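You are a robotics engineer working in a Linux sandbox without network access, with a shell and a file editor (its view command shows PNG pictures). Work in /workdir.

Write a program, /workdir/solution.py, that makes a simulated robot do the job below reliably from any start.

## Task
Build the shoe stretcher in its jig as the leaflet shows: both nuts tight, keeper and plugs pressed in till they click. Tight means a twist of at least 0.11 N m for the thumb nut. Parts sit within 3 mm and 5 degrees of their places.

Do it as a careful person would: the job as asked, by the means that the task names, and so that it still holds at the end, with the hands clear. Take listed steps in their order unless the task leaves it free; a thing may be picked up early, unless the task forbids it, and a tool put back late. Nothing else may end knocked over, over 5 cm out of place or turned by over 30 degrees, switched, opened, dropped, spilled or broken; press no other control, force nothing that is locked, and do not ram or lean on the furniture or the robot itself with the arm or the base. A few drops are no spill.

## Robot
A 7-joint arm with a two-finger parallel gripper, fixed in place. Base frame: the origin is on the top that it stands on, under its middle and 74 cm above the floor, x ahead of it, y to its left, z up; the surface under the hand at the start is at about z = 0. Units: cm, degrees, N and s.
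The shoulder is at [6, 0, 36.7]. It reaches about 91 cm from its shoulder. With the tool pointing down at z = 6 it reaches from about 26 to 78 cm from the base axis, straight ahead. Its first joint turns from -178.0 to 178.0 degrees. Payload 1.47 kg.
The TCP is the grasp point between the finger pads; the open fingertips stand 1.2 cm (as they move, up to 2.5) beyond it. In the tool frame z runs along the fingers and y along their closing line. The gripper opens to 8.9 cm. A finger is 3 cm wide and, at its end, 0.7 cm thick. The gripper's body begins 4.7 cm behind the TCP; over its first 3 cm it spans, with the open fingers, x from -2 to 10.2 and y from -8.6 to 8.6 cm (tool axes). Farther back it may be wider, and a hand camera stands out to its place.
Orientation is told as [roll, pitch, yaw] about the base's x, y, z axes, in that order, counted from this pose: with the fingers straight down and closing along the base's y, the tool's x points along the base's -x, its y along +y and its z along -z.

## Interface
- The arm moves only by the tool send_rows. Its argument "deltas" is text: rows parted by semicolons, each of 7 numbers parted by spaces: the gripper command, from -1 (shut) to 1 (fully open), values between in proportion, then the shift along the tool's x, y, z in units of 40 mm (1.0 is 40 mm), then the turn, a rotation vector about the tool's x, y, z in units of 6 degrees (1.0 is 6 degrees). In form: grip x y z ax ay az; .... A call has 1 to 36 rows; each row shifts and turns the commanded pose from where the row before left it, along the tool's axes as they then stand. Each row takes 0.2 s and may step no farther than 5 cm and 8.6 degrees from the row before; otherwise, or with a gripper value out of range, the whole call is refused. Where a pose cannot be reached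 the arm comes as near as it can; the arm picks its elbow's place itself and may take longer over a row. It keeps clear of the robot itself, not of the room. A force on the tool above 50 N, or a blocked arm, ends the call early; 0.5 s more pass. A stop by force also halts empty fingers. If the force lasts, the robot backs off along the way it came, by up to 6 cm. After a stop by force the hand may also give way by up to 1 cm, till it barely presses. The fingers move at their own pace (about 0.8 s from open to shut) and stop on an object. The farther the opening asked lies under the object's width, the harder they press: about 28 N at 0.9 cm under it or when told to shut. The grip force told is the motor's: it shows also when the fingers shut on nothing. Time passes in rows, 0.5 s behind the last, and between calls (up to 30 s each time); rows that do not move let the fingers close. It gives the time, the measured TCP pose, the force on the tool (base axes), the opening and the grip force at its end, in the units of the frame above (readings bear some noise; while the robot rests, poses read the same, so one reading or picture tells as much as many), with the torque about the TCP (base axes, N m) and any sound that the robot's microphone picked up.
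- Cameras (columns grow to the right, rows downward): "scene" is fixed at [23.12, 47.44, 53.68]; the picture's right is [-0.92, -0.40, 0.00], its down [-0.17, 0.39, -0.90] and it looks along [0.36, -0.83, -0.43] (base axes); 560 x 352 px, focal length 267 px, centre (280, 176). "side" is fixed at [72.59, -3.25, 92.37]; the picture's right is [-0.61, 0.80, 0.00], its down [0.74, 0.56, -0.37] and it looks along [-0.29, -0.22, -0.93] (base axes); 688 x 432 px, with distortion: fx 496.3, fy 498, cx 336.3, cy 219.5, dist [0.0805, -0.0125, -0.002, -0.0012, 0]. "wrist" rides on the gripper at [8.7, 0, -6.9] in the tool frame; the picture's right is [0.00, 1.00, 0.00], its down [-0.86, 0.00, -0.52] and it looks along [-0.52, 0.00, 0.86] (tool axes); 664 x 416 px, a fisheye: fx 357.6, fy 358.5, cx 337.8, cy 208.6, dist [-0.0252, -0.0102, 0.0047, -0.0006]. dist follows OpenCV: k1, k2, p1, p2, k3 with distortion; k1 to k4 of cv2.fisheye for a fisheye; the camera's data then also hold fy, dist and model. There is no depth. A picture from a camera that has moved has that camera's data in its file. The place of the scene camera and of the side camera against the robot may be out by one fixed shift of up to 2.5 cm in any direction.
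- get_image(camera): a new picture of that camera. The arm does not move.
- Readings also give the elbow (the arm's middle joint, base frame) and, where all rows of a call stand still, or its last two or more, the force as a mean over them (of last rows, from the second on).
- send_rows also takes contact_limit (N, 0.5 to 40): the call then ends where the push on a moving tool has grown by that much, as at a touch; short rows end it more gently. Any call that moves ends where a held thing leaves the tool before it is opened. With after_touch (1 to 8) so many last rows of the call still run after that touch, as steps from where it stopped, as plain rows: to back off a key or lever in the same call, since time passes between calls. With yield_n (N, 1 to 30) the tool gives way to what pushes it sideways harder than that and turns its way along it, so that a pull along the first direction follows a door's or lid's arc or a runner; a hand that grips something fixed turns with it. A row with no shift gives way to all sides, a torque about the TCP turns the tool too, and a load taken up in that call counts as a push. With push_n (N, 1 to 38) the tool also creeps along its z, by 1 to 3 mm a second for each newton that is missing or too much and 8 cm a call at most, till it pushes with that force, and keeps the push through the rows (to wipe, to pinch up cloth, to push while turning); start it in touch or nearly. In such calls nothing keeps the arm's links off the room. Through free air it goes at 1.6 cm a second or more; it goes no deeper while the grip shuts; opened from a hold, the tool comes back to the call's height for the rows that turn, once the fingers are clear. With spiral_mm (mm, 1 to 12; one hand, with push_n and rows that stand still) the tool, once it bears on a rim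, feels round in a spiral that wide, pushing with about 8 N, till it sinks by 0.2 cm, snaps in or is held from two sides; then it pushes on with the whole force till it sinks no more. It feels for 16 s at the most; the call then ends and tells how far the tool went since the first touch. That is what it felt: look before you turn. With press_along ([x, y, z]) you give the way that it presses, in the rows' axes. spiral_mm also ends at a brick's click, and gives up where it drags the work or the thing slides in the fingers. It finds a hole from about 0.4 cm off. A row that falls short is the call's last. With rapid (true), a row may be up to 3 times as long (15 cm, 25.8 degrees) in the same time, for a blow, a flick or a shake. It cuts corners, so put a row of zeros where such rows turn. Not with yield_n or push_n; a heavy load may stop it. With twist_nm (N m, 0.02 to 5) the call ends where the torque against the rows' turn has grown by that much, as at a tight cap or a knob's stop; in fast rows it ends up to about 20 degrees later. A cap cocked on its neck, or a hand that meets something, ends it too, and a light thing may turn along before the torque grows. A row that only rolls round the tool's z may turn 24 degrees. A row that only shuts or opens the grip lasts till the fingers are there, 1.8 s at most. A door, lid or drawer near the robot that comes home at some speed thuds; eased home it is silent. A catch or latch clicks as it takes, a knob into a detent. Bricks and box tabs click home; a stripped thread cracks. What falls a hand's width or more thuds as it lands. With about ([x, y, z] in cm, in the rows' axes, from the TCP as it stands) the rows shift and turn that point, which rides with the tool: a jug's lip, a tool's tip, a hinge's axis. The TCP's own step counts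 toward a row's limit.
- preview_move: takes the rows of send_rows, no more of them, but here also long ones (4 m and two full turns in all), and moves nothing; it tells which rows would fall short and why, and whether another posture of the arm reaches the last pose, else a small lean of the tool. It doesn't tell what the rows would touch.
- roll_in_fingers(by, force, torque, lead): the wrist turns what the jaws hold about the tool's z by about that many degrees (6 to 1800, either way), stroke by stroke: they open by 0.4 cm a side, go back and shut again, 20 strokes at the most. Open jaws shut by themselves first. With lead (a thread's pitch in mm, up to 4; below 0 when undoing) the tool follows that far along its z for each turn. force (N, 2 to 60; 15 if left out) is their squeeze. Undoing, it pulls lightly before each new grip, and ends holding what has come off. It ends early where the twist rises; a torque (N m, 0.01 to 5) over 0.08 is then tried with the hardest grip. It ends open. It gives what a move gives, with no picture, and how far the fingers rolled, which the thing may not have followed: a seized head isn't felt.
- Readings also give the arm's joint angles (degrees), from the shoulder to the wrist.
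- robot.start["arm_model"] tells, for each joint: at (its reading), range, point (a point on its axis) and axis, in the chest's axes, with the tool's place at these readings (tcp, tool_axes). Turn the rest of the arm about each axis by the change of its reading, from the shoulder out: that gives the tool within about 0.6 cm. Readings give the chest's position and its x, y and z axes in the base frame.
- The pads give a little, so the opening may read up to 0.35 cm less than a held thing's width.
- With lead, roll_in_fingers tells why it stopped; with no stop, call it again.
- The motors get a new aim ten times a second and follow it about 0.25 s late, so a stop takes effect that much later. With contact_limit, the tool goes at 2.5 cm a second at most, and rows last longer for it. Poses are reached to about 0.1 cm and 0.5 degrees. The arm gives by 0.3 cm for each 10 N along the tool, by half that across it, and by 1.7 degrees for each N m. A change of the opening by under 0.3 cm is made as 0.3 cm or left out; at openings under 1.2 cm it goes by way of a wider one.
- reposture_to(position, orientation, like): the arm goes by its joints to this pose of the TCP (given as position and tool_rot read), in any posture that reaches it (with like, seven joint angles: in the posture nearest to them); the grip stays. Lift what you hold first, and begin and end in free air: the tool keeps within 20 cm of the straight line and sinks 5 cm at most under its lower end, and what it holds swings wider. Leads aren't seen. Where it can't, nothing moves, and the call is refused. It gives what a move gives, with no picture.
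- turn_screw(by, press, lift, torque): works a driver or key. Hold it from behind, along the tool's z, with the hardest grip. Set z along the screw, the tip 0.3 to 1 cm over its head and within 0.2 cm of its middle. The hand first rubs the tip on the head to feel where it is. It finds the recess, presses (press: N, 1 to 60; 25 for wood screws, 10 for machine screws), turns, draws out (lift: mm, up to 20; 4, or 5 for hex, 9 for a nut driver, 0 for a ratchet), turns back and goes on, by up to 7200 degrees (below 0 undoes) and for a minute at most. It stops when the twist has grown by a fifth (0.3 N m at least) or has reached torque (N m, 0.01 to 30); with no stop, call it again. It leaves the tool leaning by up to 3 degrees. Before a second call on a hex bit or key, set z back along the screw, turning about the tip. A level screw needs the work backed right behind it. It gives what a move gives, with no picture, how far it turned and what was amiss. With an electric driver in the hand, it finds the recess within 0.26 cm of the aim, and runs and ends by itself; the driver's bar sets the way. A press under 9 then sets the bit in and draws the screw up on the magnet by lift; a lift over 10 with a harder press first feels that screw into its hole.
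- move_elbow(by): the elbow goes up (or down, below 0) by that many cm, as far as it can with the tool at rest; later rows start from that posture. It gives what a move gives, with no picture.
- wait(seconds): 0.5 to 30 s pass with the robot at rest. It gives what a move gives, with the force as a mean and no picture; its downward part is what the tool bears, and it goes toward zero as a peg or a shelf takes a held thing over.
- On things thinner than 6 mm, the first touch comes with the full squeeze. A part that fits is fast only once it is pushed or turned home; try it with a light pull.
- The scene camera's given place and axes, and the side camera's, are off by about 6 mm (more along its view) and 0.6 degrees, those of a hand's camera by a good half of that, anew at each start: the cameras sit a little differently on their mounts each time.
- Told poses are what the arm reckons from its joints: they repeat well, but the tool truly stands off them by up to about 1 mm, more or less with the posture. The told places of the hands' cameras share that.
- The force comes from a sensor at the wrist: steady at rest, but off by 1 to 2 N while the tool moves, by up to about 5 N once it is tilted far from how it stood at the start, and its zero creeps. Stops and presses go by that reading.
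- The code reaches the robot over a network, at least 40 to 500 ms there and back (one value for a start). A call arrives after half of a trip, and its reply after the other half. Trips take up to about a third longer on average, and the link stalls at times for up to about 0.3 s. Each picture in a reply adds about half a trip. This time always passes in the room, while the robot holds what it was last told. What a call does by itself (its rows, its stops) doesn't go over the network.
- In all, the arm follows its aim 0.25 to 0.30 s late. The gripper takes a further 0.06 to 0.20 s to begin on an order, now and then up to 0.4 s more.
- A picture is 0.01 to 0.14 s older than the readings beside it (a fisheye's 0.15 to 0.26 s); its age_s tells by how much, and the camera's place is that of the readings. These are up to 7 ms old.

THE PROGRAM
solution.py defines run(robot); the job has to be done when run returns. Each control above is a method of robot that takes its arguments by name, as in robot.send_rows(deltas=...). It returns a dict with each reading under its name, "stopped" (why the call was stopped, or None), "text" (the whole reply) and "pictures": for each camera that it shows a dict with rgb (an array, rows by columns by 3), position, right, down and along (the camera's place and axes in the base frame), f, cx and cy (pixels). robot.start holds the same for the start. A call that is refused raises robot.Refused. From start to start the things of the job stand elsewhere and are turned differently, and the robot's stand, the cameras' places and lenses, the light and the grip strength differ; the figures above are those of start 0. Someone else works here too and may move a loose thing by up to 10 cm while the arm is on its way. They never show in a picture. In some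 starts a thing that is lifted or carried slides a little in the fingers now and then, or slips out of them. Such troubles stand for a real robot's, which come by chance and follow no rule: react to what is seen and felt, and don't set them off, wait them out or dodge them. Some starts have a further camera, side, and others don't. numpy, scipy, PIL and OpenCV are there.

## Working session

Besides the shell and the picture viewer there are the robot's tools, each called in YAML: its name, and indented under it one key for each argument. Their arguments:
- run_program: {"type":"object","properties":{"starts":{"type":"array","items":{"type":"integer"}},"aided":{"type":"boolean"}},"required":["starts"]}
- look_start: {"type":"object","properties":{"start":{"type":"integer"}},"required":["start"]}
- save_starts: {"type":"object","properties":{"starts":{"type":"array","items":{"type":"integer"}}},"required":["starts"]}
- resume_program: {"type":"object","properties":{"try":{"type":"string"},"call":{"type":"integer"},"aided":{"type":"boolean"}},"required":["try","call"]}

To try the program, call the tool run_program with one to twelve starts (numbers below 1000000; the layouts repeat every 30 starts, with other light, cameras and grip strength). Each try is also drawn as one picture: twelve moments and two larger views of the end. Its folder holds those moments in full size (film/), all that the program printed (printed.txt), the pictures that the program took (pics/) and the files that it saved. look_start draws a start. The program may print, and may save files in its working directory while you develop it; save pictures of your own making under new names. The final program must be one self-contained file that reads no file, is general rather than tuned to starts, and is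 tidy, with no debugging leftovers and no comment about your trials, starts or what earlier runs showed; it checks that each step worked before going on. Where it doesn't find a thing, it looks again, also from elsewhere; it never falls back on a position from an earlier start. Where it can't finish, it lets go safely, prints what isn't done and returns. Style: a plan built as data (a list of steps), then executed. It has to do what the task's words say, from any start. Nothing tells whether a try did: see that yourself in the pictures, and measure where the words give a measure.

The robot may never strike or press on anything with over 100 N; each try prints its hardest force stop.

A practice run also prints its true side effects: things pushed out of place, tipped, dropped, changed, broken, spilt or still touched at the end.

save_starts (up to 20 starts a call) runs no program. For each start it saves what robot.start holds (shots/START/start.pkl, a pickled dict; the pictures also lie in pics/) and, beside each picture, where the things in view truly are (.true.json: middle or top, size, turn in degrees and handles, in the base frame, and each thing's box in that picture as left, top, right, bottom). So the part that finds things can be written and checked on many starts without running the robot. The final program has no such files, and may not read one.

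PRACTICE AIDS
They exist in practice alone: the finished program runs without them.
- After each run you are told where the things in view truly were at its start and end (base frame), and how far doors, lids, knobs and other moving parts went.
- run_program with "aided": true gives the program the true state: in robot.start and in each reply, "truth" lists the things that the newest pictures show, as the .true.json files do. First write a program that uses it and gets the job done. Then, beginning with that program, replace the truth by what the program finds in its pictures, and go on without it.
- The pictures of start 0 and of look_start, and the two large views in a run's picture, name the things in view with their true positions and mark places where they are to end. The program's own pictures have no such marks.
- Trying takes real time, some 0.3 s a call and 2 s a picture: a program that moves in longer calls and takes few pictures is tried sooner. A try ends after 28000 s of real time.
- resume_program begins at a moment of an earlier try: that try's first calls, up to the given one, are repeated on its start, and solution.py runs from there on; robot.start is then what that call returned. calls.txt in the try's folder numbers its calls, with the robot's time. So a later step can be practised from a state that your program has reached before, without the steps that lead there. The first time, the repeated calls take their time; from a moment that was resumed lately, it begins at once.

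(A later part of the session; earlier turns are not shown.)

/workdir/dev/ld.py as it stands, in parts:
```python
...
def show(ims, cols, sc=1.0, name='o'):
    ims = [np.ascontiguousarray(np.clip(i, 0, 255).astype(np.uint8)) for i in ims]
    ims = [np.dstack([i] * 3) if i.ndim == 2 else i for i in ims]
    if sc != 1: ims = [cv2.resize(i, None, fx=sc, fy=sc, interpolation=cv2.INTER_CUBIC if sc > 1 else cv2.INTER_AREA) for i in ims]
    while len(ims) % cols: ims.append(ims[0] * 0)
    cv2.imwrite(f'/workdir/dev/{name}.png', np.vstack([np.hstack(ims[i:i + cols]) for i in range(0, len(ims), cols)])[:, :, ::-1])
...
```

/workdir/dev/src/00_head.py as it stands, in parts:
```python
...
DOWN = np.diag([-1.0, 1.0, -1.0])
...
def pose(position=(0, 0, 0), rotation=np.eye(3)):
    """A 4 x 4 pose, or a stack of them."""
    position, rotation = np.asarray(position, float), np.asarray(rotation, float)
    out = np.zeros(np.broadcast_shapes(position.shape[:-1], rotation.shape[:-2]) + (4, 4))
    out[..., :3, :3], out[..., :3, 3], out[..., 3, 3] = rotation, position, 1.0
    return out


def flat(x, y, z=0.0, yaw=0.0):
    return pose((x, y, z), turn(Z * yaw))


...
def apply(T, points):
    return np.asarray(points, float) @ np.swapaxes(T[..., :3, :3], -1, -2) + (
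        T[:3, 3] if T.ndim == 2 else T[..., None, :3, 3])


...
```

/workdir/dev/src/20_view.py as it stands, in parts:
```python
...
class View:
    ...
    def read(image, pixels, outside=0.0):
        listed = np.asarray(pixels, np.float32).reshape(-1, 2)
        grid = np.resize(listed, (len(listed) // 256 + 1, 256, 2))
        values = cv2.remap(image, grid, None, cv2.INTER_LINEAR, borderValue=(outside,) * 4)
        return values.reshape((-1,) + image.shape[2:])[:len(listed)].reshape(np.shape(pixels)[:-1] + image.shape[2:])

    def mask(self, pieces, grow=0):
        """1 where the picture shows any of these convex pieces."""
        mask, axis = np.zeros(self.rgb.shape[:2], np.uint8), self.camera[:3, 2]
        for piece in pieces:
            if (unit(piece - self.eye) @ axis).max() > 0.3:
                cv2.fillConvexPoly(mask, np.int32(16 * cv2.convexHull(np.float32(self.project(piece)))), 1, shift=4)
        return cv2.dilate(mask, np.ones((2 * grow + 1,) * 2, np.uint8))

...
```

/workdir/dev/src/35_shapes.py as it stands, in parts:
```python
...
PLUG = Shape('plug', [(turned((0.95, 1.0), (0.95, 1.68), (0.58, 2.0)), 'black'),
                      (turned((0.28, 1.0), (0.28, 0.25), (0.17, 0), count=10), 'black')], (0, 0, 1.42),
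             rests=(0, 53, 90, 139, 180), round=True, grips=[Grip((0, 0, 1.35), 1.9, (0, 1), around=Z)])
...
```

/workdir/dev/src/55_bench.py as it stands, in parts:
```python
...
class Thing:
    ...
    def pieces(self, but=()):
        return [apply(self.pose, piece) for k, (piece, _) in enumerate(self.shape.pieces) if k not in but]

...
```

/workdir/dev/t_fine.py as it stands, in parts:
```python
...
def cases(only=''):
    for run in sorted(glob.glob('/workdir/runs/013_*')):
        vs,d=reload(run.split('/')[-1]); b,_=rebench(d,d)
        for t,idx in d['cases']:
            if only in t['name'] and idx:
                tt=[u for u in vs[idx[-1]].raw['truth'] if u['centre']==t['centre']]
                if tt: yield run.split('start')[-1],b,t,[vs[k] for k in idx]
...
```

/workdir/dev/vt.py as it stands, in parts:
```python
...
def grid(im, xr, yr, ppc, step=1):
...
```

```bash
cd /workdir; cat dev/src/70_eye.py dev/src/80_build.py
```

```text
# ---------------------------------------------------------------- looking for things

HEADINGS = rad(np.arange(0, 360, 15))
SEARCH_SPOTS = [(-25, 8), (0, 8), (25, 8), (22, -17), (-24, -16), (-32, 28), (32, 28), (0, -19), (-44, 4), (0, 18)]


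class Scout:
    """Takes pictures with the hand's camera and keeps the bench's record up to date."""

    def __init__(self, hand):
        self.hand, self.bench, self.jig_views = hand, None, []

    def peer(self, point, heights, distances, slants, others=()):
        """A picture of a point, from the first distance and slant if possible, and from another side than `others`."""
        hand = self.hand
        tools = np.concatenate([hand.camera_poses(point, distance, rad(slants), HEADINGS) for distance in distances])
        costs = np.repeat(0.25 * np.arange(len(distances)), len(tools) // len(distances))
        costs += np.tile(0.3 * np.arange(len(slants)), len(tools) // len(slants))
        eyes = apply(tools, [CAMERA_MOUNT[:3, 3]])[:, 0]
        for other in others:
            along = unit(eyes - point) @ unit(other.eye - point)
            costs += 4 * np.maximum(along - np.cos(rad(1.1 * slants[0] + 10)), 0)
        q, reached = hand.chain.solve(tools)
        costs += 0.08 * abs(q - hand.joints).sum(1) + 2.0 * ~in_sight(heights, point, eyes) + 2 * np.maximum(abs(q[:, 6]) - 2.7, 0)
        free = np.flatnonzero(reached)
        free = free[hand.clearance(tools[free], q[free], heights, FULL_OPENING) > 1.5] if len(free) else free
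        for k in free[np.argsort(costs[free])][:6]:
            if hand.route(tools[k], q[k], heights, 1.0) is not None:
                hand.travel(tools[k], q[k], heights, FULL_OPENING)
                return hand.look()
        return None

    def pictures(self, point, count, distances, slants, heights=None):
        views, heights = [], heights or self.bench.heights()
        for _ in range(count):
            view = self.peer(point, heights, distances, slants, views)
            views += [view] if view else []
        return views

    def overview(self, point, heights=None):
        return self.pictures(point, 1, (43, 48, 36), (0, 10, 20, 30, 40, 50), heights)

    def survey(self):
        """Finds the jig, the board and the leaflet, sets the camera right, and notes what lies about."""
        hand, unknown = self.hand, Heights(27.5)
        for piece in robot_stand():
            unknown.add(piece)
        hand.rise(max(32 - hand.pose[2, 3], 0.5))
        views, jig, ahead = [], None, hand.chain.azimuth(hand.pose)
        for swing in (0, -0.8, 0.8, -1.6, 1.6, 0.4, -0.4):
            if jig is None:
                views += self.overview(hand.chain.shoulder * (1, 1, 0) + 45 * turn(Z * (ahead + swing))[:, 0], unknown)
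                jig = spot_jig(views)
        if jig is None:
            raise Trouble('the jig is not to be seen')
        for x, y in SEARCH_SPOTS[:3]:
            views += self.overview(apply(jig, (x, y, 0)), unknown)
        jig = calibrate(views, jig, hand.lens)
        board = find_fixture(BOARD, jig, views, np.arange(0, 14, 0.7), np.arange(12, 19, 0.5))
        leaflet = find_fixture(LEAFLET, jig, views, np.arange(-12, 8, 1.0), np.arange(20, 30, 0.5))
        if board is None or leaflet is None:
            raise Trouble('the parts board or the leaflet is not to be seen')
        cautious = Bench(jig, board, leaflet).fixtures
        cautious.cells = np.maximum(cautious.cells, 5.5)
        close = self.pictures(apply(jig, (0, 0, JIG_TOP)), 2, (21, 24, 28), (20, 10, 30), cautious)
        views += close
        jig = calibrate(views, jig, hand.lens)
        self.bench = Bench(jig, board, leaflet)
        self.bench.notice_big(views)
        self.bench.notice_small(views)
        self.bench.on_table += [thing.middle for thing in self.bench.things if thing.shape.size > 3.5]

    def inspect(self, thing):
        """Measures a loose thing from close by and gives the pictures; forgets it if it isn't there."""
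        bench, point = self.bench, thing.middle

        def near(points):
            return thing.distance(points) < 2.5

        if thing.shape is SPINDLE:
            views = self.pictures(point, 2, (24, 28, 34), (30, 20, 40, 50))
            T, score = find_spindle(views, near) if views else (None, 0)
            shape, found = SPINDLE, score > 0.35
        elif thing.shape in LEAST_SCORE:
            views = self.pictures(point, 2, (20, 24, 30), (25, 15, 35, 45, 55))
            kin = [HEEL] if thing.shape is HEEL else list(TOES.values())
            score, shape, T = (views and find_by_holes(kin, views, bench.floor, near) or [(0, thing.shape, None)])[0]
            found = score > LEAST_SCORE[shape]
        else:
            slants = (30, 20, 40, 50) if thing.shape is LINK else (57, 48, 38, 28)
            views = self.pictures(point, 2, (16, 19, 23, 28), slants)
            colour = thing.shape.colour
            shape, T, score = find_small(SMALL[colour], point, views, bench.floor, bench.hiding(colour), fine=True)
            found = score > 0.4 and not bench.overlaps(apply(T, shape.centre), but=thing)
        if found:
            thing.shape, thing.pose, thing.score = shape, levelled(shape, T, views, bench.floor) if shape in LEAST_SCORE else T, score
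        else:
            bench.things.remove(thing)
        if views:
            bench.notice_small(views, point, thing.shape.size + 5, but=thing)
        return views if found else None

    def find(self, shape, choose=None):
        """A loose thing of this shape, freshly measured, and its pictures. Looks about until it has one."""
        bench, spots = self.bench, [apply(self.bench.jig, (x, y, 0)) for x, y in SEARCH_SPOTS[3:] + SEARCH_SPOTS]
        doubted = []
        while spots:
            known = [t for t in bench.loose(shape) if all(np.linalg.norm(t.middle - p) > 1.0 for p in doubted[:-3])]
            if known and len(doubted) < 12:
                thing = choose(known) if choose else known[0]
                point = thing.middle
                views = self.inspect(thing)
                if views and thing.shape is shape:
                    return thing, views
                doubted.append(point)
                spots.insert(0, point * (1, 1, 0))
            views = self.overview(spots.pop(0))
            if views:
                bench.notice_big(views)
                bench.notice_small(views)
        raise Trouble('no %s to be found' % shape.name)


# ---------------------------------------------------------------- the plan

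@dataclass
class Step:
    """One part to fit. `seat` gives its place from the poses of the `carriers`: the jig or earlier steps' parts.

    The part meets its guides `entry` above the seat, and the hand may let go of it `drop` above the seat.
    """
    name: str
    shape: Shape
    carriers: tuple
    seat: callable
    finish: str
    entry: float
    drop: float = 0.0


def at(x, y, z):
    return lambda carrier: flat(*apply(carrier, (x, y, z)), yaw_of(carrier))


def spindle_seat(left, right, heel):
    middle = (apply(left, TOES[1].holes[1]) + apply(right, TOES[-1].holes[1])) / 2
    ahead = middle - heel[:3, 3]
    return flat(*middle[:2], POCKET_FLOOR + 3.2, math.atan2(ahead[1], ahead[0])) @ flat(-9.9, 0)


def link_seat(left, right):
    a, b = apply(left, (5.55, -0.5, 2.6)), apply(right, (5.55, 0.5, 2.6))
    return flat(*(a + b) / 2, math.atan2(b[0] - a[0], a[1] - b[1]))


LEFT, RIGHT = 'left toe half', 'right toe half'
PLAN = [
    Step(LEFT, TOES[1], ('jig',), at(6.75, 2.7, POCKET_FLOOR), 'lay', 0.4),
    Step(RIGHT, TOES[-1], ('jig',), at(6.75, -2.7, POCKET_FLOOR), 'lay', 0.4),
    Step('heel block', HEEL, ('jig',), at(-12.78, 0, POCKET_FLOOR), 'lay', 0.4),
    Step('spindle', SPINDLE, (LEFT, RIGHT, 'heel block'), spindle_seat, 'lay', 2.9),
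    Step('keeper', KEEPER, ('heel block',), at(0.9, 0, 3.5), 'press', 1.0, 0.5),
    Step('toe link', LINK, (LEFT, RIGHT), link_seat, 'lay', 1.7, 0.4),
    Step('left nut', NUT, (LEFT,), at(5.55, -0.5, 3.0), 'screw', 1.3),
    Step('right nut', NUT, (RIGHT,), at(5.55, 0.5, 3.0), 'screw', 1.3),
    Step('left instep plug', PLUG, (LEFT,), at(-3.03, -0.49, 3.0), 'press', 1.0, 0.5),
    Step('right instep plug', PLUG, (RIGHT,), at(-3.03, 0.49, 3.0), 'press', 1.0, 0.5),
    Step('left front plug', PLUG, (LEFT,), at(2.17, -0.1, 1.6), 'press', 1.0, 0.5),
    Step('right front plug', PLUG, (RIGHT,), at(2.17, 0.1, 1.6), 'press', 1.0, 0.5),
]


# ---------------------------------------------------------------- doing it

class Builder:
    """Carries out the plan's steps."""

    def __init__(self, robot):
        self.hand = Hand(robot)
        self.scout = Scout(self.hand)
        self.fitted = {}

    @property
    def bench(self):
        return self.scout.bench

    def seat(self, step):
        return step.seat(*(self.bench.jig if name == 'jig' else self.fitted[name].pose for name in step.carriers))

    def take(self, thing, grasp):
        """Picks a thing up; gives its pose in the tool's frame."""
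        hand, shape = self.hand, thing.shape
        hand.travel(shifted(grasp.pick, Z * 3.0), grasp.q_pick, self.bench.heights(), grasp.opening)
        seen, agreed = fit(shape, thing.pose, [hand.look()], np.r_[0.06, 0.06, 0.02, 0.002, 0.002, 0.005], (0.3, 0.2, 0.12))
        if agreed < 0.3:
            raise Trouble('the %s is no longer where it was' % shape.name)
        pick, thing.pose = seen @ inv(thing.pose) @ grasp.pick, seen
        hand.follow([shifted(pick, Z * 1.5)], 1.0)
        if not hand.follow([pick], 0.5, contact_limit=6):
            hand.rise(3)
            raise Trouble('the fingers do not come down round the %s' % shape.name)
        hand.set_opening(0)
        if not -0.55 < hand.opening - grasp.grip.width < 0.25:
            hand.set_opening(grasp.opening)
            hand.rise(3)
            raise Trouble('the fingers missed the %s' % shape.name)
        held = inv(hand.pose) @ thing.pose
        held = squared(held, grasp.grip)
        hand.load = apply(held, shape.points)
        hand.rise(2.0, 1.0)
        return held

    def in_hand(self, thing, held, view):
        """The pose in the tool's frame of a thing that may have slid in the fingers."""
        T, agreed = fit(thing.shape, view.hand @ held, [view], np.r_[0.05, 0.02, 0.05, 0.003, 0.005 if thing.shape.size > 3.5 else 0.03, 0.003],
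                        (0.5, 0.3, 0.2, 0.12), view.hand[:3, :3])
        return inv(view.hand) @ T, agreed

    def remeasure(self, names, views, spread):
        for name in names:
            if name == 'jig':
                self.bench.jig = fit_jig(views, self.bench.jig, (0.2, 0.12))
            else:
                carrier = self.fitted[name]
                carrier.pose = fit(carrier.shape, carrier.pose, views, spread, (0.3, 0.2, 0.12))[0]

    def bring(self, step, thing, grasp, held):
        """Holds a part just over its guides; gives the tool's pose for the part in its seat."""
        hand = self.hand
        hand.travel(shifted(grasp.put, Z * (step.entry + 1.6)), grasp.q_put, self.bench.heights(thing))
        view = hand.look()
        held, agreed = self.in_hand(thing, held, view)
        self.remeasure(step.carriers, [view], np.r_[0.08, 0.08, 0.01, 0.001, 0.001, 0.004])
        now, seat = hand.pose @ held, self.seat(step)
        if step.shape.round:
            seat = flat(*seat[:3, 3], yaw_of(now))
        seat = min(equivalents(step.shape, seat), key=lambda T: gap(T, now)[1])
        put = seat @ inv(held)
        hand.follow([shifted(put, Z * (step.entry + 0.9))], 1.0)
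        hand.follow([shifted(put, Z * (step.entry + 0.4))], 1.0)
        return put, held

    def let_go(self, opening):
        self.hand.set_opening(opening)
        self.hand.load = np.zeros((0, 3))

    def grasp_for(self, step, thing, *ignored):
        return choose_grasp(self.hand.chain, self.bench.heights(thing, *ignored), thing, equivalents(step.shape, self.seat(step)),
                            drop=step.drop, lean=rad(3 if step.finish == 'screw' else 50))

    def put_aside(self, thing, step=None):
        """Lays a freshly measured thing on the free table, more upright if it can, and so that `step` can take it there."""
        hand, heights, tilt = self.hand, self.bench.heights(thing), np.degrees(tilt_of(thing.pose))
        rests = sorted(thing.shape.rests, key=lambda rest: (rest > tilt + 20, rest))
        choices = []
        for rest in rests:
            goals = lay_bys(self.bench, thing, rest, hand.chain.shoulder)
            for _ in range(6):
                grasp = choose_grasp(hand.chain, heights, thing, goals, rough=True, lean=rad(72)) if len(goals) else None
                if grasp is None:
                    break
                goal = grasp.put @ inv(grasp.pick) @ thing.pose
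                choices.append(grasp)
                if step is None or self.grasp_for(step, Thing(thing.shape, goal), thing):
                    choices = [grasp]
                    break
                goals = goals[abs(goals[:, :3, :3] - goal[:3, :3]).max((1, 2)) > 0.1]
            if choices and choices[0] is grasp:
                break
        if not choices:
            raise Trouble('no way to take the %s' % thing.shape.name)
        grasp = choices[0]
        held = self.take(thing, grasp)
        hand.travel(shifted(grasp.put, Z * 1.5), grasp.q_put, heights)
        hand.follow([shifted(grasp.put, -Z * 0.1)], 0.25, contact_limit=4)
        thing.pose = hand.pose @ held
        self.let_go(grasp.release)
        hand.rise(3.0)

    def prepare(self, step):
        """Clears what is in the way and brings the step's part where it can be taken; gives the part and the grasp."""
        bench = self.bench
        for _ in range(12):
            litter = [thing for thing in bench.on_jig() if thing.shape is not step.shape]
            if litter:
                if self.scout.inspect(litter[0]) and litter[0] in bench.on_jig():
                    self.put_aside(litter[0])
                continue
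            thing, views = self.scout.find(step.shape)
            grasp = self.grasp_for(step, thing)
            if grasp:
                return thing, grasp
            others = [t for t in bench.things if t.shape.grips and not t.fitted and t is not thing]
            grasp = self.grasp_for(step, thing, *others)
            if grasp:
                fingers = apply(np.array([grasp.pick, grasp.put]), finger_points(grasp.opening)).reshape(-1, 3)
                thing = min(others, key=lambda t: t.distance(fingers).min())
                if self.scout.inspect(thing):
                    self.put_aside(thing)
            else:
                self.put_aside(thing, step)
        raise Trouble('the %s cannot be got at' % step.name)

    def do(self, step):
        hand = self.hand
        thing, grasp = self.prepare(step)
        held = self.take(thing, grasp)
        put, held = self.bring(step, thing, grasp, held)
        getattr(self, step.finish)(step, put, grasp)
        thing.pose, thing.fitted = put @ held, True
        self.fitted[step.name] = thing
        hand.rise(3.0)
        self.check(step)

    def lay(self, step, put, grasp):
        hand = self.hand
        hand.follow([shifted(put, -Z * 0.25)], 0.25, contact_limit=4)
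        self.let_go(grasp.release)

    def press(self, step, put, grasp):
        hand = self.hand
        hand.follow([shifted(put, -Z * 0.1)], 0.25, contact_limit=4)
        hand.send([[-1, 0, 0, 0, 0, 0, 0]] * 15, push_n=36, press_along=[float(v) for v in -hand.pose[2, :3]])
        hand.aim = hand.pose
        self.let_go(grasp.release)

    def screw(self, step, put, grasp):
        hand = self.hand
        hand.follow([shifted(put, -Z * 0.1)], 0.25, contact_limit=3)
        for _ in range(3):
            hand.note(hand.robot.roll_in_fingers(by=1800, torque=0.16, lead=1.0))
            if hand.reply['stopped']:
                break
        hand.aim = hand.pose
        self.let_go(grasp.release)

    def check(self, step):
        thing = self.fitted[step.name]
        views = self.scout.pictures(thing.middle, 2, (18, 22, 27), (35, 25, 45))
        self.remeasure([name for name in self.fitted if self.fitted[name].shape in LEAST_SCORE], views, np.r_[0.3, 0.3, 0.1, 0.02, 0.02, 0.05])
        thing.pose, agreed = fit(thing.shape, thing.pose, views, np.r_[0.5, 0.5, 0.5, 0.1, 0.1, 0.1])
        return agreed


def squared(held, grip):
    """A thing's pose in the tool's frame once the jaws have centred it and turned it square to them."""
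    if grip.around is None:
        across = held[:3, :3] @ grip.across
        swing = np.cross(across, Y * np.sign(across[1]))
    else:
        around = held[:3, :3] @ grip.around
        swing = np.cross(around, unit(around * (1, 0, 1)))
    centre = apply(held, grip.centre)
    return pose(centre * (1, 0, 1), turn(swing)) @ shifted(held, -centre)


def run(robot):
    builder = Builder(robot)
    builder.scout.survey()
    for step in PLAN:
        builder.do(step)
```

```bash
cd /workdir; cat dev/debug.py dev/ld.py dev/t_fine.py dev/collect2.py dev/mk dev/fits.py dev/pics.py
```

```text
# ================================================================ DEV ONLY
import pickle, time, traceback, functools, os
np.set_printoptions(precision=2, suppress=True, linewidth=200)
LOG = open('log.txt', 'w'); DATA = dict(views=[], events=[]); STATE = dict(b=None, calls=0, depth=0, t0=time.process_time())
def log(*a): print('  ' * STATE['depth'] + ' '.join(str(x) for x in a), file=LOG, flush=True)
def show_pose(T):
    b = STATE['b'].scout.bench
    P = T if b is None else inv(b.jig) @ T
    return '%s y%.1f t%.1f' % (P[:3, 3], np.degrees(yaw_of(P)), np.degrees(tilt_of(P)))
def brief(x):
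    if isinstance(x, np.ndarray): return show_pose(x) if x.shape == (4, 4) else str(x) if x.size < 8 else 'arr%s' % (x.shape,)
    if isinstance(x, Thing): return '<%s %s s%.2f>' % (x.shape.name, show_pose(x.pose), x.score)
    if isinstance(x, (Shape, Step)): return x.name
    if isinstance(x, View): return 'v%d' % x.index
    if isinstance(x, Grasp): return '<grasp c%.2f w%.1f open %.1f/%.1f lean %.0f/%.0f q%s>' % (x.cost, x.grip.width, x.opening, x.release, 180 - np.degrees(tilt_of(x.pick)), 180 - np.degrees(tilt_of(x.put)), np.degrees(x.q_pick).round())
    if isinstance(x, (list, tuple)): return '(' + ', '.join(brief(v) for v in x) + ')'
    if isinstance(x, (float, np.floating)): return '%.2f' % x
    if isinstance(x, (str, int, bool, type(None), np.bool_)): return str(x)
    return ''
def traced(owner, name, dump=False):
    f = owner[name] if isinstance(owner, dict) else getattr(owner, name)
    @functools.wraps(f)
    def g(*a, **k):
        name == 'choose_grasp' or log('>', name, *[brief(x) if not isinstance(x, (Grasp, np.ndarray)) else '' for x in a], '[call %d, t %.0f]' % (STATE['calls'], STATE['b'].hand.reply['clock']))
        if dump:
            b = STATE['b'].bench
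            DATA['events'].append(dict(name=name, view=len(DATA['views']), things=[(t.shape.name, t.shape is TOES[-1], t.pose.copy(), t.fitted, t in a) for t in b.things], jig=b.jig, board=b.board, leaflet=b.leaflet))
        STATE['depth'] += 1
        try: r = f(*a, **k)
        except Trouble as e: log('TROUBLE', e); raise
        finally: STATE['depth'] -= 1
        if name in ('inspect', 'choose_grasp', 'check'): log('<', name, brief(r), *[brief(x) + truth_of(x) for x in a if isinstance(x, Thing) and name == 'inspect'])
        return r
    owner.__setitem__(name, g) if isinstance(owner, dict) else setattr(owner, name, g)
def truth_of(t):
    if not STATE.get('truth'): return ''
    c = apply(t.pose, (t.shape.points.min(0) + t.shape.points.max(0)) / 2)
    u = min(STATE['truth'], key=lambda u: np.linalg.norm(c - u['centre']))
    return ' TRUE %s d%s dyaw %.1f tilt %s' % (u['name'], c - u['centre'], np.degrees(wrap(yaw_of(t.pose) - rad(u['yaw']))), u['tilt'])
_look = Hand.look
def look(self):
    v = _look(self); v.index = len(DATA['views']); d = STATE['last']; STATE['truth'] = d.get('truth')
    p = dict(d['pictures']['wrist']); p['rgb'] = cv2.imencode('.png', np.uint8(p['rgb']))[1]
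    DATA['views'].append(dict(tag='', pic=p, hand=v.hand, opening=v.opening, truth=d.get('truth'), joints=self.joints))
    log('view', v.index, 'q', np.degrees(self.joints).round())
    return v
Hand.look = look
_fit = fit
def fit(shape, T, views, *a, **k):
    r = _fit(shape, T, views, *a, **k)
    import sys
    if sys._getframe(1).f_code.co_name not in ('find_small', 'find_by_holes', 'find_spindle', 'fit_spindle', 'levelled', '<listcomp>'):
        log('fit', shape.name, brief(views), 'moved', apply(r[0], shape.centre) - apply(T, shape.centre), np.degrees(turn_of(r[0][:3, :3] @ T[:3, :3].T)), 'agreed %.2f' % r[1], '->', show_pose(r[0]))
        DATA['events'].append(dict(name='fit', shape=shape.name, right=shape is TOES[-1], views=[v.index for v in views], before=T, after=r[0], by=sys._getframe(1).f_code.co_name))
    return r
class Spy:
    def __init__(self, robot): self.r = robot; self.start = robot.start; self.Refused = robot.Refused
    def __getattr__(self, name):
        def call(**k):
            STATE['calls'] += 1; d = STATE['last'] = getattr(self.r, name)(**k)
            opts = {a: b for a, b in k.items() if a != 'deltas'}
            extra = [key for key in d if key not in ('position', 'tool_rot', 'ft_force', 'wrist_torque', 'width', 'finger_force', 'joint angles', 'elbow', 'clock', 'stopped', 'text', 'pictures', 'truth', 'chest position', 'chest axes', 'mean force') and 'joints allow' not in key]
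            if name != 'get_image' and (opts or d.get('stopped') or extra or 'mean force' in d):
                log('#%d' % STATE['calls'], name, opts if name != 'reposture_to' else '', 'z %.2f F%s M%s w%.2f' % (d['position'][2], d['ft_force'], d['wrist_torque'], d['width']), (d['stopped'] or '').replace("the force on the tool changed by as much as was asked; the commanded pose now lies on the row's line, as far along as the tool got", 'TOUCH'), {x: d[x] for x in extra} or '',
                    *[l for l in d['text'].splitlines() if l.split(':')[0] not in d and l.strip() and l != d['stopped'] and 'joints allow' not in l])
            return d
        return call
for n in TRACE_BUILDER if 'TRACE_BUILDER' in globals() else [n for n in vars(Builder) if callable(vars(Builder)[n]) and n not in ('__init__', 'seat', 'let_go', 'remeasure', 'in_hand', 'grasp_for', 'prepare')]: traced(Builder, n)
traced(Scout, 'inspect', True); traced(Scout, 'survey'); traced(globals(), 'choose_grasp')
_fit_jig = fit_jig
def fit_jig(views, jig, *a):
    r = _fit_jig(views, jig, *a); log('jig moved', r[:2, 3] - jig[:2, 3], np.degrees(wrap(yaw_of(r) - yaw_of(jig))).round(2)); return r
_init = Builder.__init__
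def init(self, robot): _init(self, robot); STATE['b'] = self
Builder.__init__ = init
for n in ('notice_big', 'notice_small'):
    def wrapn(f, n=n):
        def g(self, *a, **k):
            before = list(self.things); f(self, *a, **k)
            for t in before:
                if t not in self.things: log(n, '-', brief(t))
            for t in self.things:
                if t not in before: log(n, '+', brief(t), truth_of(t) if len(a[0]) < 3 else '')
        return g
    setattr(Bench, n, wrapn(getattr(Bench, n)))
_run = globals().get('main', run)
def run(robot):
    try: _run(Spy(robot))
    except Exception: traceback.print_exc(file=LOG); print('CRASH', traceback.format_exc().splitlines()[-1])
    b = STATE['b']; DATA.update(mount=b.hand.lens.mount, gains=b.hand.lens.gains, arm={k: robot.start[k] for k in ('arm_model', 'chest position')})
    if b.bench: DATA.update(jig=b.bench.jig, board=b.bench.board, leaflet=b.bench.leaflet)
    pickle.dump(DATA, open('data.pkl', 'wb')); log('end calls %d views %d clock %.0f cpu %.0f' % (STATE['calls'], len(DATA['views']), b.hand.reply['clock'], time.process_time() - STATE['t0']))
import pickle, glob, sys, time, os
for f in sorted(glob.glob('/workdir/dev/src/*.py')): exec(compile(open(f).read(), f, 'exec'))
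np.set_printoptions(precision=3, suppress=True, linewidth=200)
def load(run):
    d = pickle.load(open(f'/workdir/runs/{run}/data.pkl', 'rb')); m = Lens(); vs = []
    for r in d['views']:
        v = View(r['pic'], r['hand'], r['opening'], m); v.tag = r['tag']; v.raw = r; vs.append(v)
    return vs, d
def show(ims, cols, sc=1.0, name='o'):
    ims = [np.ascontiguousarray(np.clip(i, 0, 255).astype(np.uint8)) for i in ims]
    ims = [np.dstack([i] * 3) if i.ndim == 2 else i for i in ims]
    if sc != 1: ims = [cv2.resize(i, None, fx=sc, fy=sc, interpolation=cv2.INTER_CUBIC if sc > 1 else cv2.INTER_AREA) for i in ims]
    while len(ims) % cols: ims.append(ims[0] * 0)
    cv2.imwrite(f'/workdir/dev/{name}.png', np.vstack([np.hstack(ims[i:i + cols]) for i in range(0, len(ims), cols)])[:, :, ::-1])
def crop(v, P, half=40, sc=4):
    u = v.project(np.array(P, float)); g = np.stack(np.meshgrid(*[(np.arange(2 * half * sc) + .5) / sc - half] * 2), -1) + u
    return cv2.remap(v.rgb, np.float32(g), None, cv2.INTER_CUBIC), lambda px: (px - u + half) * sc - .5
def truths(d):
    T = {}
    for r in d['views']:
        for t in r['truth'] or []: T[(t['name'], tuple(t['centre']))] = t
    return list(T.values())
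def cal(run, tags=None):
    vs, d = load(run); d['J'] = calibrate([v for v in vs if v.tag in tags] if tags else vs, d['jig'], vs[0].lens); return vs, d
def dots(im, px, col=(255, 0, 0), r=1):
    for p in np.atleast_2d(px): cv2.circle(im, tuple(int(round(c * 16)) for c in p), r * 16, col, -1, cv2.LINE_AA, 4)
def tpose(t): return flat(*t['centre'][:2], t['foot_top_z'][0], rad(t['yaw']))
def ortho(v, T, xr, yr, sc=50, plane='z', at=0.0):
    a = np.arange(xr[0], xr[1], 1 / sc); b = np.arange(yr[1], yr[0], -1 / sc); A, B = np.meshgrid(a, b); C = A * 0 + at
    P = np.stack(dict(z=[A, B, C], y=[A, C, B], x=[C, A, B])[plane], -1)
    im = cv2.remap(v.rgb, np.float32(v.project(P @ T[:3, :3].T + T[:3, 3])), None, cv2.INTER_CUBIC)
    im = np.ascontiguousarray(np.clip(im * 1.15, 0, 255).astype(np.uint8))
    for x in range(math.ceil(xr[0]), math.ceil(xr[1])):
        for y in range(math.ceil(yr[0]), math.ceil(yr[1])):
            cv2.drawMarker(im, (int((x - xr[0]) * sc), int((yr[1] - y) * sc)), (0, 255, 255) if x and y else (255, 0, 255), cv2.MARKER_CROSS, 5)
    return im
def fullcrop(v, pts, size=(640, 400), pad=12):
    u = v.project(pts); c = (u.min(0) + u.max(0)) / 2; sc = min(np.array(size) / (u.max(0) - u.min(0) + 2 * pad))
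    g = (np.stack(np.meshgrid(np.arange(size[0]), np.arange(size[1])), -1) - np.array(size) / 2) / sc + c
    im = np.ascontiguousarray(np.clip(cv2.remap(v.rgb, np.float32(g), None, cv2.INTER_CUBIC) * 1.15, 0, 255).astype(np.uint8))
    return im, lambda px: (px - c) * sc + np.array(size) / 2
def aimed(v, T):
    return min(T, key=lambda t: np.linalg.norm(v.project(np.array(t['centre'])) - v.centre) + 1e4 * (t['name'] not in v.tag))
RUNS = sorted(r.split('/')[-2] for r in glob.glob('/workdir/runs/00[789]_*/data.pkl') if '008_start8' not in r)
def floor_of(J,B):
    f=Heights(); f.add(apply(J,prism(JIG_OUTLINE,0,JIG_TOP)))
    for p in POCKETS: f.add(apply(J,prism(p,0,0)),POCKET_FLOOR,True)
    for p,_ in BOARD.pieces: f.add(apply(B,p))
    for h in BOARD.holes: f.add(apply(B,h+ring(.45,0,8)),1.0,True)
    return f
def err(T,t,c=(0,0,0)): return np.r_[apply(T,c)[:2]-t['centre'][:2],apply(T,c)[2]-t['centre'][2],np.degrees(wrap(yaw_of(T)-rad(t['yaw']))),np.degrees(tilt_of(T))-t['tilt']].round(2)
def scene(r):
    vs,d=cal(r); J=d['J']; T=truths(d); sv=[v for v in vs if v.tag in('survey','over','jig')]
    B=find_fixture(BOARD,J,sv,np.arange(2,12,.7),np.arange(12.5,18,.5)); L=find_fixture(LEAFLET,J,sv,np.arange(-10,6,1.),np.arange(21,29,.5))
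    f=floor_of(J,B); S,q=find_spindle(sv,lambda p:np.hypot(*apply(inv(J),p)[:,:2].T)<32)
    return vs,d,J,T,sv,B,L,f,S
def draw(im, to, v, sh, P, col=(255,0,255)):
    for p,c in sh.pieces:
        cv2.polylines(im,[np.int32(16*cv2.convexHull(np.float32(to(v.project(apply(P,p))))))],True,col,1,cv2.LINE_AA,4)
    return im
def tile(v,sh,P,half=1.9,size=120,layer=None,c=None):
    c=apply(P,sh.centre) if c is None else c; h=max(half,sh.size*1.15)*v.scale(c); u=v.project(c); sc=size/2/h
    g=np.float32((np.stack(np.meshgrid(*[np.arange(size)]*2),-1)-size/2)/sc+u); to=lambda px:(px-u)*sc+size/2
    im=np.ascontiguousarray(np.clip(cv2.remap(v.rgb,g,None,cv2.INTER_CUBIC)*1.3,0,255).astype(np.uint8))
    m=np.dstack([cv2.remap(np.float32(v.layer(layer or sh.colour or 'wood')),g,None,cv2.INTER_LINEAR)*200]*3).astype(np.uint8)
    return [im,draw(np.ascontiguousarray(m),to,v,sh,P)]
SHAPES={s.name:s for s in (HEEL,SPINDLE,LINK,KEEPER,NUT,PLUG,SPACER,KNURLED_NUT,SLEEVE,BOARD,LEAFLET)}
def shape_of(n,right): return TOES[-1 if right else 1] if n=='toe half' else SHAPES[n]
def reload(run):
    run=glob.glob(f'/workdir/runs/*{run}')[0] if not os.path.exists(f'/workdir/runs/{run}') else f'/workdir/runs/{run}'
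    d=pickle.load(open(run+'/data.pkl','rb')); m=Lens(d['mount'],d['gains']); vs=[]
    if 'jig' in d: m.pockets=[apply(d['jig'],prism(p,POCKET_FLOOR,JIG_TOP)) for p in POCKETS]
    for r in d['views']:
        p=dict(r['pic']); p['rgb']=cv2.imdecode(p['rgb'],1); v=View(p,r['hand'],r['opening'],m); v.raw=r; vs.append(v)
    return vs,d
def rebench(d,e):
    b=Bench(e['jig'],e['board'],e['leaflet']); me=None
    for n,right,P,fitted,own in e['things']:
        b.things.append(Thing(shape_of(n,right),P,1.0,fitted)); me=b.things[-1] if own else me
    return b,me
def overlay(v,sh,P,size=(480,320),whole=False):
    pts=apply(P,sh.points); u=v.project(pts); keep=(u>-50).all(1)&(u<v.size+50).all(1)
    im,to=fullcrop(v,pts[keep] if keep.any() else pts,size,25)
    draw(im,to,v,sh,P)
    for h in sh.holes: cv2.polylines(im,[np.int32(16*to(v.project(apply(P,h+ring(.33,0,16)))))],True,(0,255,255),1,cv2.LINE_AA,4)
    return im
exec(open('/workdir/dev/ld.py').read())
NM={'bunion plug':PLUG,'thumb nut':NUT,'brass keeper':KEEPER}
def cases(only=''):
    for run in sorted(glob.glob('/workdir/runs/013_*')):
        vs,d=reload(run.split('/')[-1]); b,_=rebench(d,d)
        for t,idx in d['cases']:
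            if only in t['name'] and idx:
                tt=[u for u in vs[idx[-1]].raw['truth'] if u['centre']==t['centre']]
                if tt: yield run.split('start')[-1],b,t,[vs[k] for k in idx]
if __name__=='__main__':
  ims=[]; n=bad=0; E=[]; t0=time.time()
  for r,b,t,cv in cases(sys.argv[1]):
    sh0=NM[t['name']]; c0=np.array(t['centre'])
    sh,P,a=find_small(SMALL[sh0.colour],c0+[.3,-.2,.2],cv,b.floor,b.hiding(sh0.colour),True); n+=1
    if sh is None: print(r,t,'NONE'); continue
    c=apply(P,(sh.points.min(0)+sh.points.max(0))/2); tl=np.degrees(tilt_of(P))
    if sh is NUT: tl=min(tl,180-tl); t=dict(t,tilt=min(t['tilt'],180-t['tilt']))
    wrong=sh is not sh0 or abs(tl-t['tilt'])>10 or np.linalg.norm(c-c0)>.25
    if wrong or 'all' in sys.argv:
        bad+=wrong; print(r,sh.name,(c-c0).round(2),'a%.2f tilt %d/%d'%(a,tl,t['tilt']),'slants',[int(np.degrees(np.arccos(unit(v.eye-c0)[2]))) for v in cv],'apart',int(np.degrees(np.arccos(unit(cv[0].eye-c0)@unit(cv[-1].eye-c0)))),'d',[int(np.linalg.norm(v.eye-c0)) for v in cv])
        for v in (cv+cv)[:2]: ims+=tile(v,sh,P,c=c0)
    if not wrong: E.append(np.r_[c-c0,a])
  print(bad,'of',n,'mean',np.mean(E,0),'sd',np.std(E,0),'mina',np.min(E,0)[3],'%.0fs'%(time.time()-t0))
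  if ims: show(ims[:96],12)


def main(robot):
    b = Builder(robot); b.scout.survey(); truth = {}
    for r in DATA['views']:
        for t in r['truth']: truth[(t['name'], tuple(t['centre']))] = t
    todo = [t for t in truth.values() if t['name'] in ('bunion plug', 'thumb nut', 'brass keeper')]
    DATA['survey'] = len(DATA['views']); DATA['cases'] = []
    while todo:
        t = min(todo, key=lambda t: np.linalg.norm(b.hand.pose[:3, 3] - t['centre'])); todo.remove(t)
        try: views = b.scout.pictures(np.array(t['centre']) + (0.2, -0.2, 0.1), 2, (16, 19, 23, 28), (57, 48, 38, 28))
        except Trouble: views = []
        DATA['cases'].append((t, [v.index for v in views]))
    DATA['things'] = [(t.shape.name, t.shape is TOES[-1], t.pose.copy(), t.fitted, False) for t in b.bench.things]
#!/bin/bash
cd /workdir/dev; cat src/*.py $1 debug.py > ../solution.py; python -m py_compile ../solution.py && python -m pyflakes ../solution.py 2>/dev/null | grep -v 'imported but\|redefinition' | head
exec(open('/workdir/dev/ld.py').read())
vs,d=reload(sys.argv[1]); want=[int(a) for a in sys.argv[2:]]; ims=[]
for k in want:
    es=[e for e in d['events'] if e['name']=='fit' and k in e['views']]
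    if not es: ims.append(cv2.resize(vs[k].rgb,(480,320)))
    for e in es[:1]+es[-1:]*(len(es)>1 and es[-1]['shape']!=es[0]['shape']): ims.append(overlay(vs[k],shape_of(e['shape'],e['right']),e['after']))
show(ims,min(3,len(ims)))
exec(open('/workdir/dev/ld.py').read())
vs,d=reload(sys.argv[1]); ims=[vs[int(a)].rgb for a in sys.argv[2:]]
show(ims,min(2,len(ims)) if len(ims)<5 else 3,1 if len(ims)<5 else .72)
```

```bash
cd /workdir; python dev/t_fine.py plug 2>&1 | tail -40 | cut -c1-150
```

```text
11 plug [-0.01  0.21  0.06] a0.62 tilt 89/0 slants [56, 56] apart 81 d [16, 16]
11 plug [-1.31  0.12  2.38] a0.30 tilt 139/0 slants [56, 56] apart 72 d [16, 22]
11 {'name': 'bunion plug', 'centre': [47.1, 1.7, 2.1], 'size': [1.9, 1.9, 2.0], 'yaw': -45.0, 'tilt': 0, 'foot_top_z': [1.1, 3.1]} NONE
11 {'name': 'bunion plug', 'centre': [36.3, 9.1, 1.8], 'size': [1.9, 1.9, 2.0], 'yaw': -170.0, 'tilt': 0, 'foot_top_z': [0.8, 2.8]} NONE
14 plug [ 0.05 -0.23 -0.02] a0.48 tilt 38/0 slants [57, 56] apart 82 d [16, 15]
14 plug [0.02 0.09 0.9 ] a0.38 tilt 139/0 slants [55, 57] apart 72 d [15, 16]
14 plug [0.05 0.06 0.  ] a0.52 tilt 34/0 slants [55, 57] apart 111 d [15, 16]
15 plug [ 0.05  0.69 -0.09] a0.52 tilt 89/0 slants [56, 56] apart 81 d [16, 16]
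15 {'name': 'bunion plug', 'centre': [60.5, 30.7, 1.0], 'size': [1.9, 1.9, 2.0], 'yaw': -167.0, 'tilt': 0, 'foot_top_z': [0.0, 2.0]} NONE
15 {'name': 'bunion plug', 'centre': [22.3, 31.9, 1.1], 'size': [1.9, 1.9, 2.0], 'yaw': 167.0, 'tilt': 147, 'foot_top_z': [-0.3, 2.5]} NONE
15 {'name': 'bunion plug', 'centre': [13.7, 38.4, 1.8], 'size': [1.9, 1.9, 2.0], 'yaw': 33.0, 'tilt': 0, 'foot_top_z': [0.8, 2.8]} NONE
19 {'name': 'bunion plug', 'centre': [57.1, 31.2, 1.0], 'size': [1.9, 1.9, 2.0], 'yaw': -33.0, 'tilt': 0, 'foot_top_z': [0.0, 2.0]} NONE
19 {'name': 'bunion plug', 'centre': [53.2, 42.6, 1.8], 'size': [1.9, 1.9, 2.0], 'yaw': 19.0, 'tilt': 0, 'foot_top_z': [0.8, 2.8]} NONE
19 plug [ 0.17 -0.02  0.03] a0.44 tilt 34/0 slants [56, 56] apart 71 d [16, 16]
20 plug [-0.01 -0.02  0.02] a0.63 tilt 21/0 slants [58, 29] apart 74 d [15, 15]
20 {'name': 'bunion plug', 'centre': [37.7, 71.0, 1.0], 'size': [1.9, 1.9, 2.0], 'yaw': 32.0, 'tilt': 0, 'foot_top_z': [0.0, 2.0]} NONE
24 {'name': 'bunion plug', 'centre': [34.9, 31.6, 0.9], 'size': [1.9, 1.9, 2.0], 'yaw': 152.0, 'tilt': 93, 'foot_top_z': [-0.4, 2.2]} NONE
24 plug [0.14 0.14 0.99] a0.33 tilt 139/0 slants [57, 56] apart 83 d [16, 15]
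27 {'name': 'bunion plug', 'centre': [55.4, 1.7, 1.8], 'size': [1.9, 1.9, 2.0], 'yaw': -69.0, 'tilt': 0, 'foot_top_z': [0.8, 2.8]} NONE
27 plug [-0.04 -0.22 -0.15] a0.62 tilt 53/50 slants [57, 56] apart 73 d [15, 15]
28 {'name': 'bunion plug', 'centre': [59.5, 6.0, 1.8], 'size': [1.9, 1.9, 2.0], 'yaw': -37.0, 'tilt': 0, 'foot_top_z': [0.8, 2.8]} NONE
28 plug [-0.26 -0.2  -0.39] a0.49 tilt 53/171 slants [56, 56] apart 73 d [15, 15]
28 plug [ 0.12 -0.51  0.07] a0.54 tilt 138/171 slants [56, 56] apart 73 d [15, 22]
28 {'name': 'bunion plug', 'centre': [25.8, -10.1, 1.0], 'size': [1.9, 1.9, 2.0], 'yaw': -45.0, 'tilt': 171, 'foot_top_z': [-0.2, 2.2]} NONE
3 plug [ 0.17 -0.04  0.04] a0.54 tilt 41/0 slants [57, 57] apart 73 d [15, 15]
3 {'name': 'bunion plug', 'centre': [64.9, -35.8, 1.0], 'size': [1.9, 1.9, 2.0], 'yaw': 174.0, 'tilt': 171, 'foot_top_z': [-0.2, 2.2]} NONE
3 knurled nut [-1.35 -1.45  0.65] a0.24 tilt 0/6 slants [57, 57] apart 102 d [15, 18]
3 {'name': 'bunion plug', 'centre': [12.2, -43.0, 1.0], 'size': [1.9, 1.9, 2.0], 'yaw': 33.0, 'tilt': 0, 'foot_top_z': [0.0, 2.0]} NONE
6 plug [0.05 0.35 0.71] a0.48 tilt 138/0 slants [56, 57] apart 74 d [15, 15]
6 plug [-0.01  0.05 -0.04] a0.55 tilt 32/0 slants [57, 57] apart 103 d [15, 18]
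6 {'name': 'bunion plug', 'centre': [41.0, -14.4, 1.0], 'size': [1.9, 1.9, 2.0], 'yaw': -123.0, 'tilt': 0, 'foot_top_z': [0.0, 2.0]} NONE
8 {'name': 'bunion plug', 'centre': [27.1, -26.9, 1.0], 'size': [1.9, 1.9, 2.0], 'yaw': 88.0, 'tilt': 96, 'foot_top_z': [-0.2, 2.1]} NONE
8 {'name': 'bunion plug', 'centre': [26.9, -32.9, 0.9], 'size': [1.9, 1.9, 2.0], 'yaw': 87.0, 'tilt': 93, 'foot_top_z': [-0.5, 2.3]} NONE
8 plug [0.48 0.16 0.15] a0.40 tilt 28/50 slants [55, 55] apart 72 d [14, 21]
8 {'name': 'bunion plug', 'centre': [32.9, -1.0, 1.0], 'size': [1.9, 1.9, 2.0], 'yaw': 69.0, 'tilt': 180, 'foot_top_z': [0.0, 2.0]} NONE
17 of 43 mean [ 0.02   0.043 -0.078  0.651] sd [0.06  0.061 0.056 0.07 ] mina 0.5637265094746492 8s
```

View /workdir/start0/pics/000_side.png

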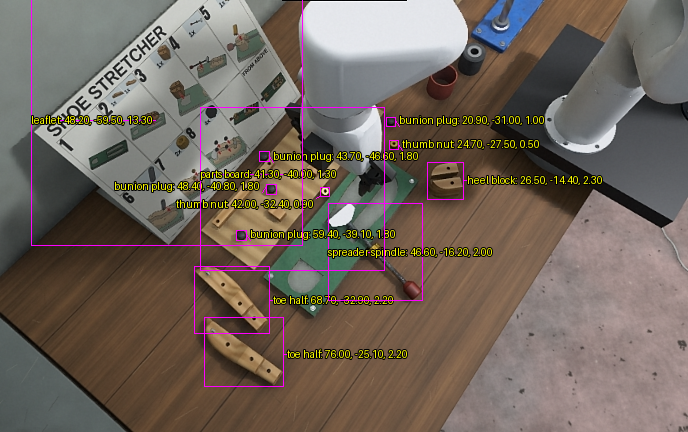

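View /workdir/dev/o.png

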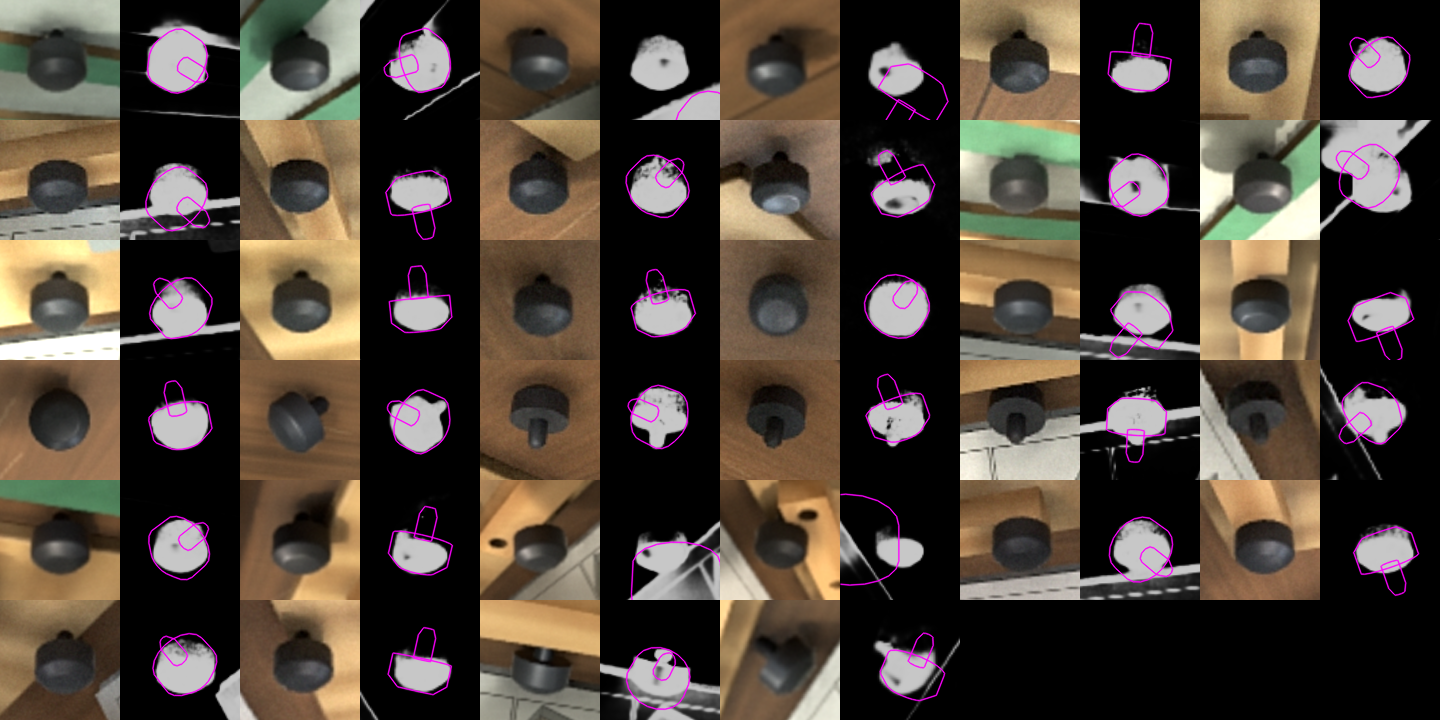

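```bash
cd /workdir; cat > dev/t_px.py <<'EOF'
exec(open('/workdir/dev/t_fine.py').read().split("if __name__")[0])
import matplotlib; matplotlib.use('Agg'); import matplotlib.pyplot as plt
IN=[];OUT=[]
for r,b,t,cv in cases('plug'):
    if t['tilt'] not in (0,180): continue
    P=flat(*t['centre'][:2],t['foot_top_z'][0]) if t['tilt']==0 else pose(np.r_[t['centre'][:2],t['foot_top_z'][1]],DOWN)
    for v in cv:
        m=v.mask([apply(P,p) for p,_ in PLUG.pieces[:1]]); m2=v.mask([apply(P,p) for p,_ in PLUG.pieces])
        rgb=cv2.GaussianBlur(v.rgb,(0,0),.7)*v.lens.gains
        IN.append(rgb[cv2.erode(m,np.ones((7,7)))>0]); o=rgb[(cv2.dilate(m2,np.ones((41,41)))>cv2.dilate(m2,np.ones((9,9))))&(v.clear>0)]; OUT.append(o)
IN=np.concatenate(IN);OUT=np.concatenate(OUT)
f,ax=plt.subplots(1,2,figsize=(13,6))
for D,c in((OUT[::12],'r'),(IN[::6],'k')):
    ax[0].plot(D[:,0]-D[:,2],D[:,1],c+'.',ms=1,alpha=.4); ax[1].plot(D[:,0]-D[:,1],D[:,1],c+'.',ms=1,alpha=.4)
for a in ax: a.set_ylim(0,160); a.grid()
ax[0].set_xlim(-40,100); ax[1].set_xlim(-60,60); plt.tight_layout(); plt.savefig('/workdir/dev/o.png',dpi=80)
EOF
python dev/t_px.py
```

```text
Traceback (most recent call last):
  File "/workdir/dev/t_px.py", line 2, in <module>
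    import matplotlib; matplotlib.use('Agg'); import matplotlib.pyplot as plt
    ^^^^^^^^^^^^^^^^^
ModuleNotFoundError: No module named 'matplotlib'
```

```bash
cd /workdir; cat >> dev/ld.py <<'EOF'
def scatter(sets,xr,yr,size=(600,480),gx=10,gy=20):
    im=np.full((size[1],size[0],3),255.)
    for (x,y),col in sets:
        H=np.histogram2d(y,x,bins=(size[1]//3,size[0]//3),range=(yr,xr))[0][::-1]; a=cv2.resize(np.clip(np.log1p(H)/np.log1p(H.max())*1.3,0,1),size,interpolation=cv2.INTER_NEAREST)[...,None]
        im=im*(1-a*(1-np.array(col)/255))
    im=np.ascontiguousarray(np.uint8(im))
    for x in np.arange(math.ceil(xr[0]/gx)*gx,xr[1],gx): X_=int((x-xr[0])/(xr[1]-xr[0])*size[0]); cv2.line(im,(X_,0),(X_,size[1]),(190,190,190)); cv2.putText(im,'%g'%round(x,2),(X_,size[1]-4),0,.35,(0,0,0))
    for y in np.arange(math.ceil(yr[0]/gy)*gy,yr[1],gy): Y_=size[1]-int((y-yr[0])/(yr[1]-yr[0])*size[1]); cv2.line(im,(0,Y_),(size[0],Y_),(190,190,190)); cv2.putText(im,'%g'%round(y,2),(2,Y_),0,.35,(0,0,0))
    return im
EOF
sed -i '/matplotlib/d; /^f,ax/,$d' dev/t_px.py; cat >> dev/t_px.py <<'EOF'
show([scatter([((D[:,0]-D[:,k],D[:,1]),c) for D,c in((OUT,(255,0,0)),(IN,(0,0,255)))],xr,(0,160)) for k,xr in((2,(-40,100)),(1,(-60,60)))],2)
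EOF
python dev/t_px.py
```

```text
(no output)
```

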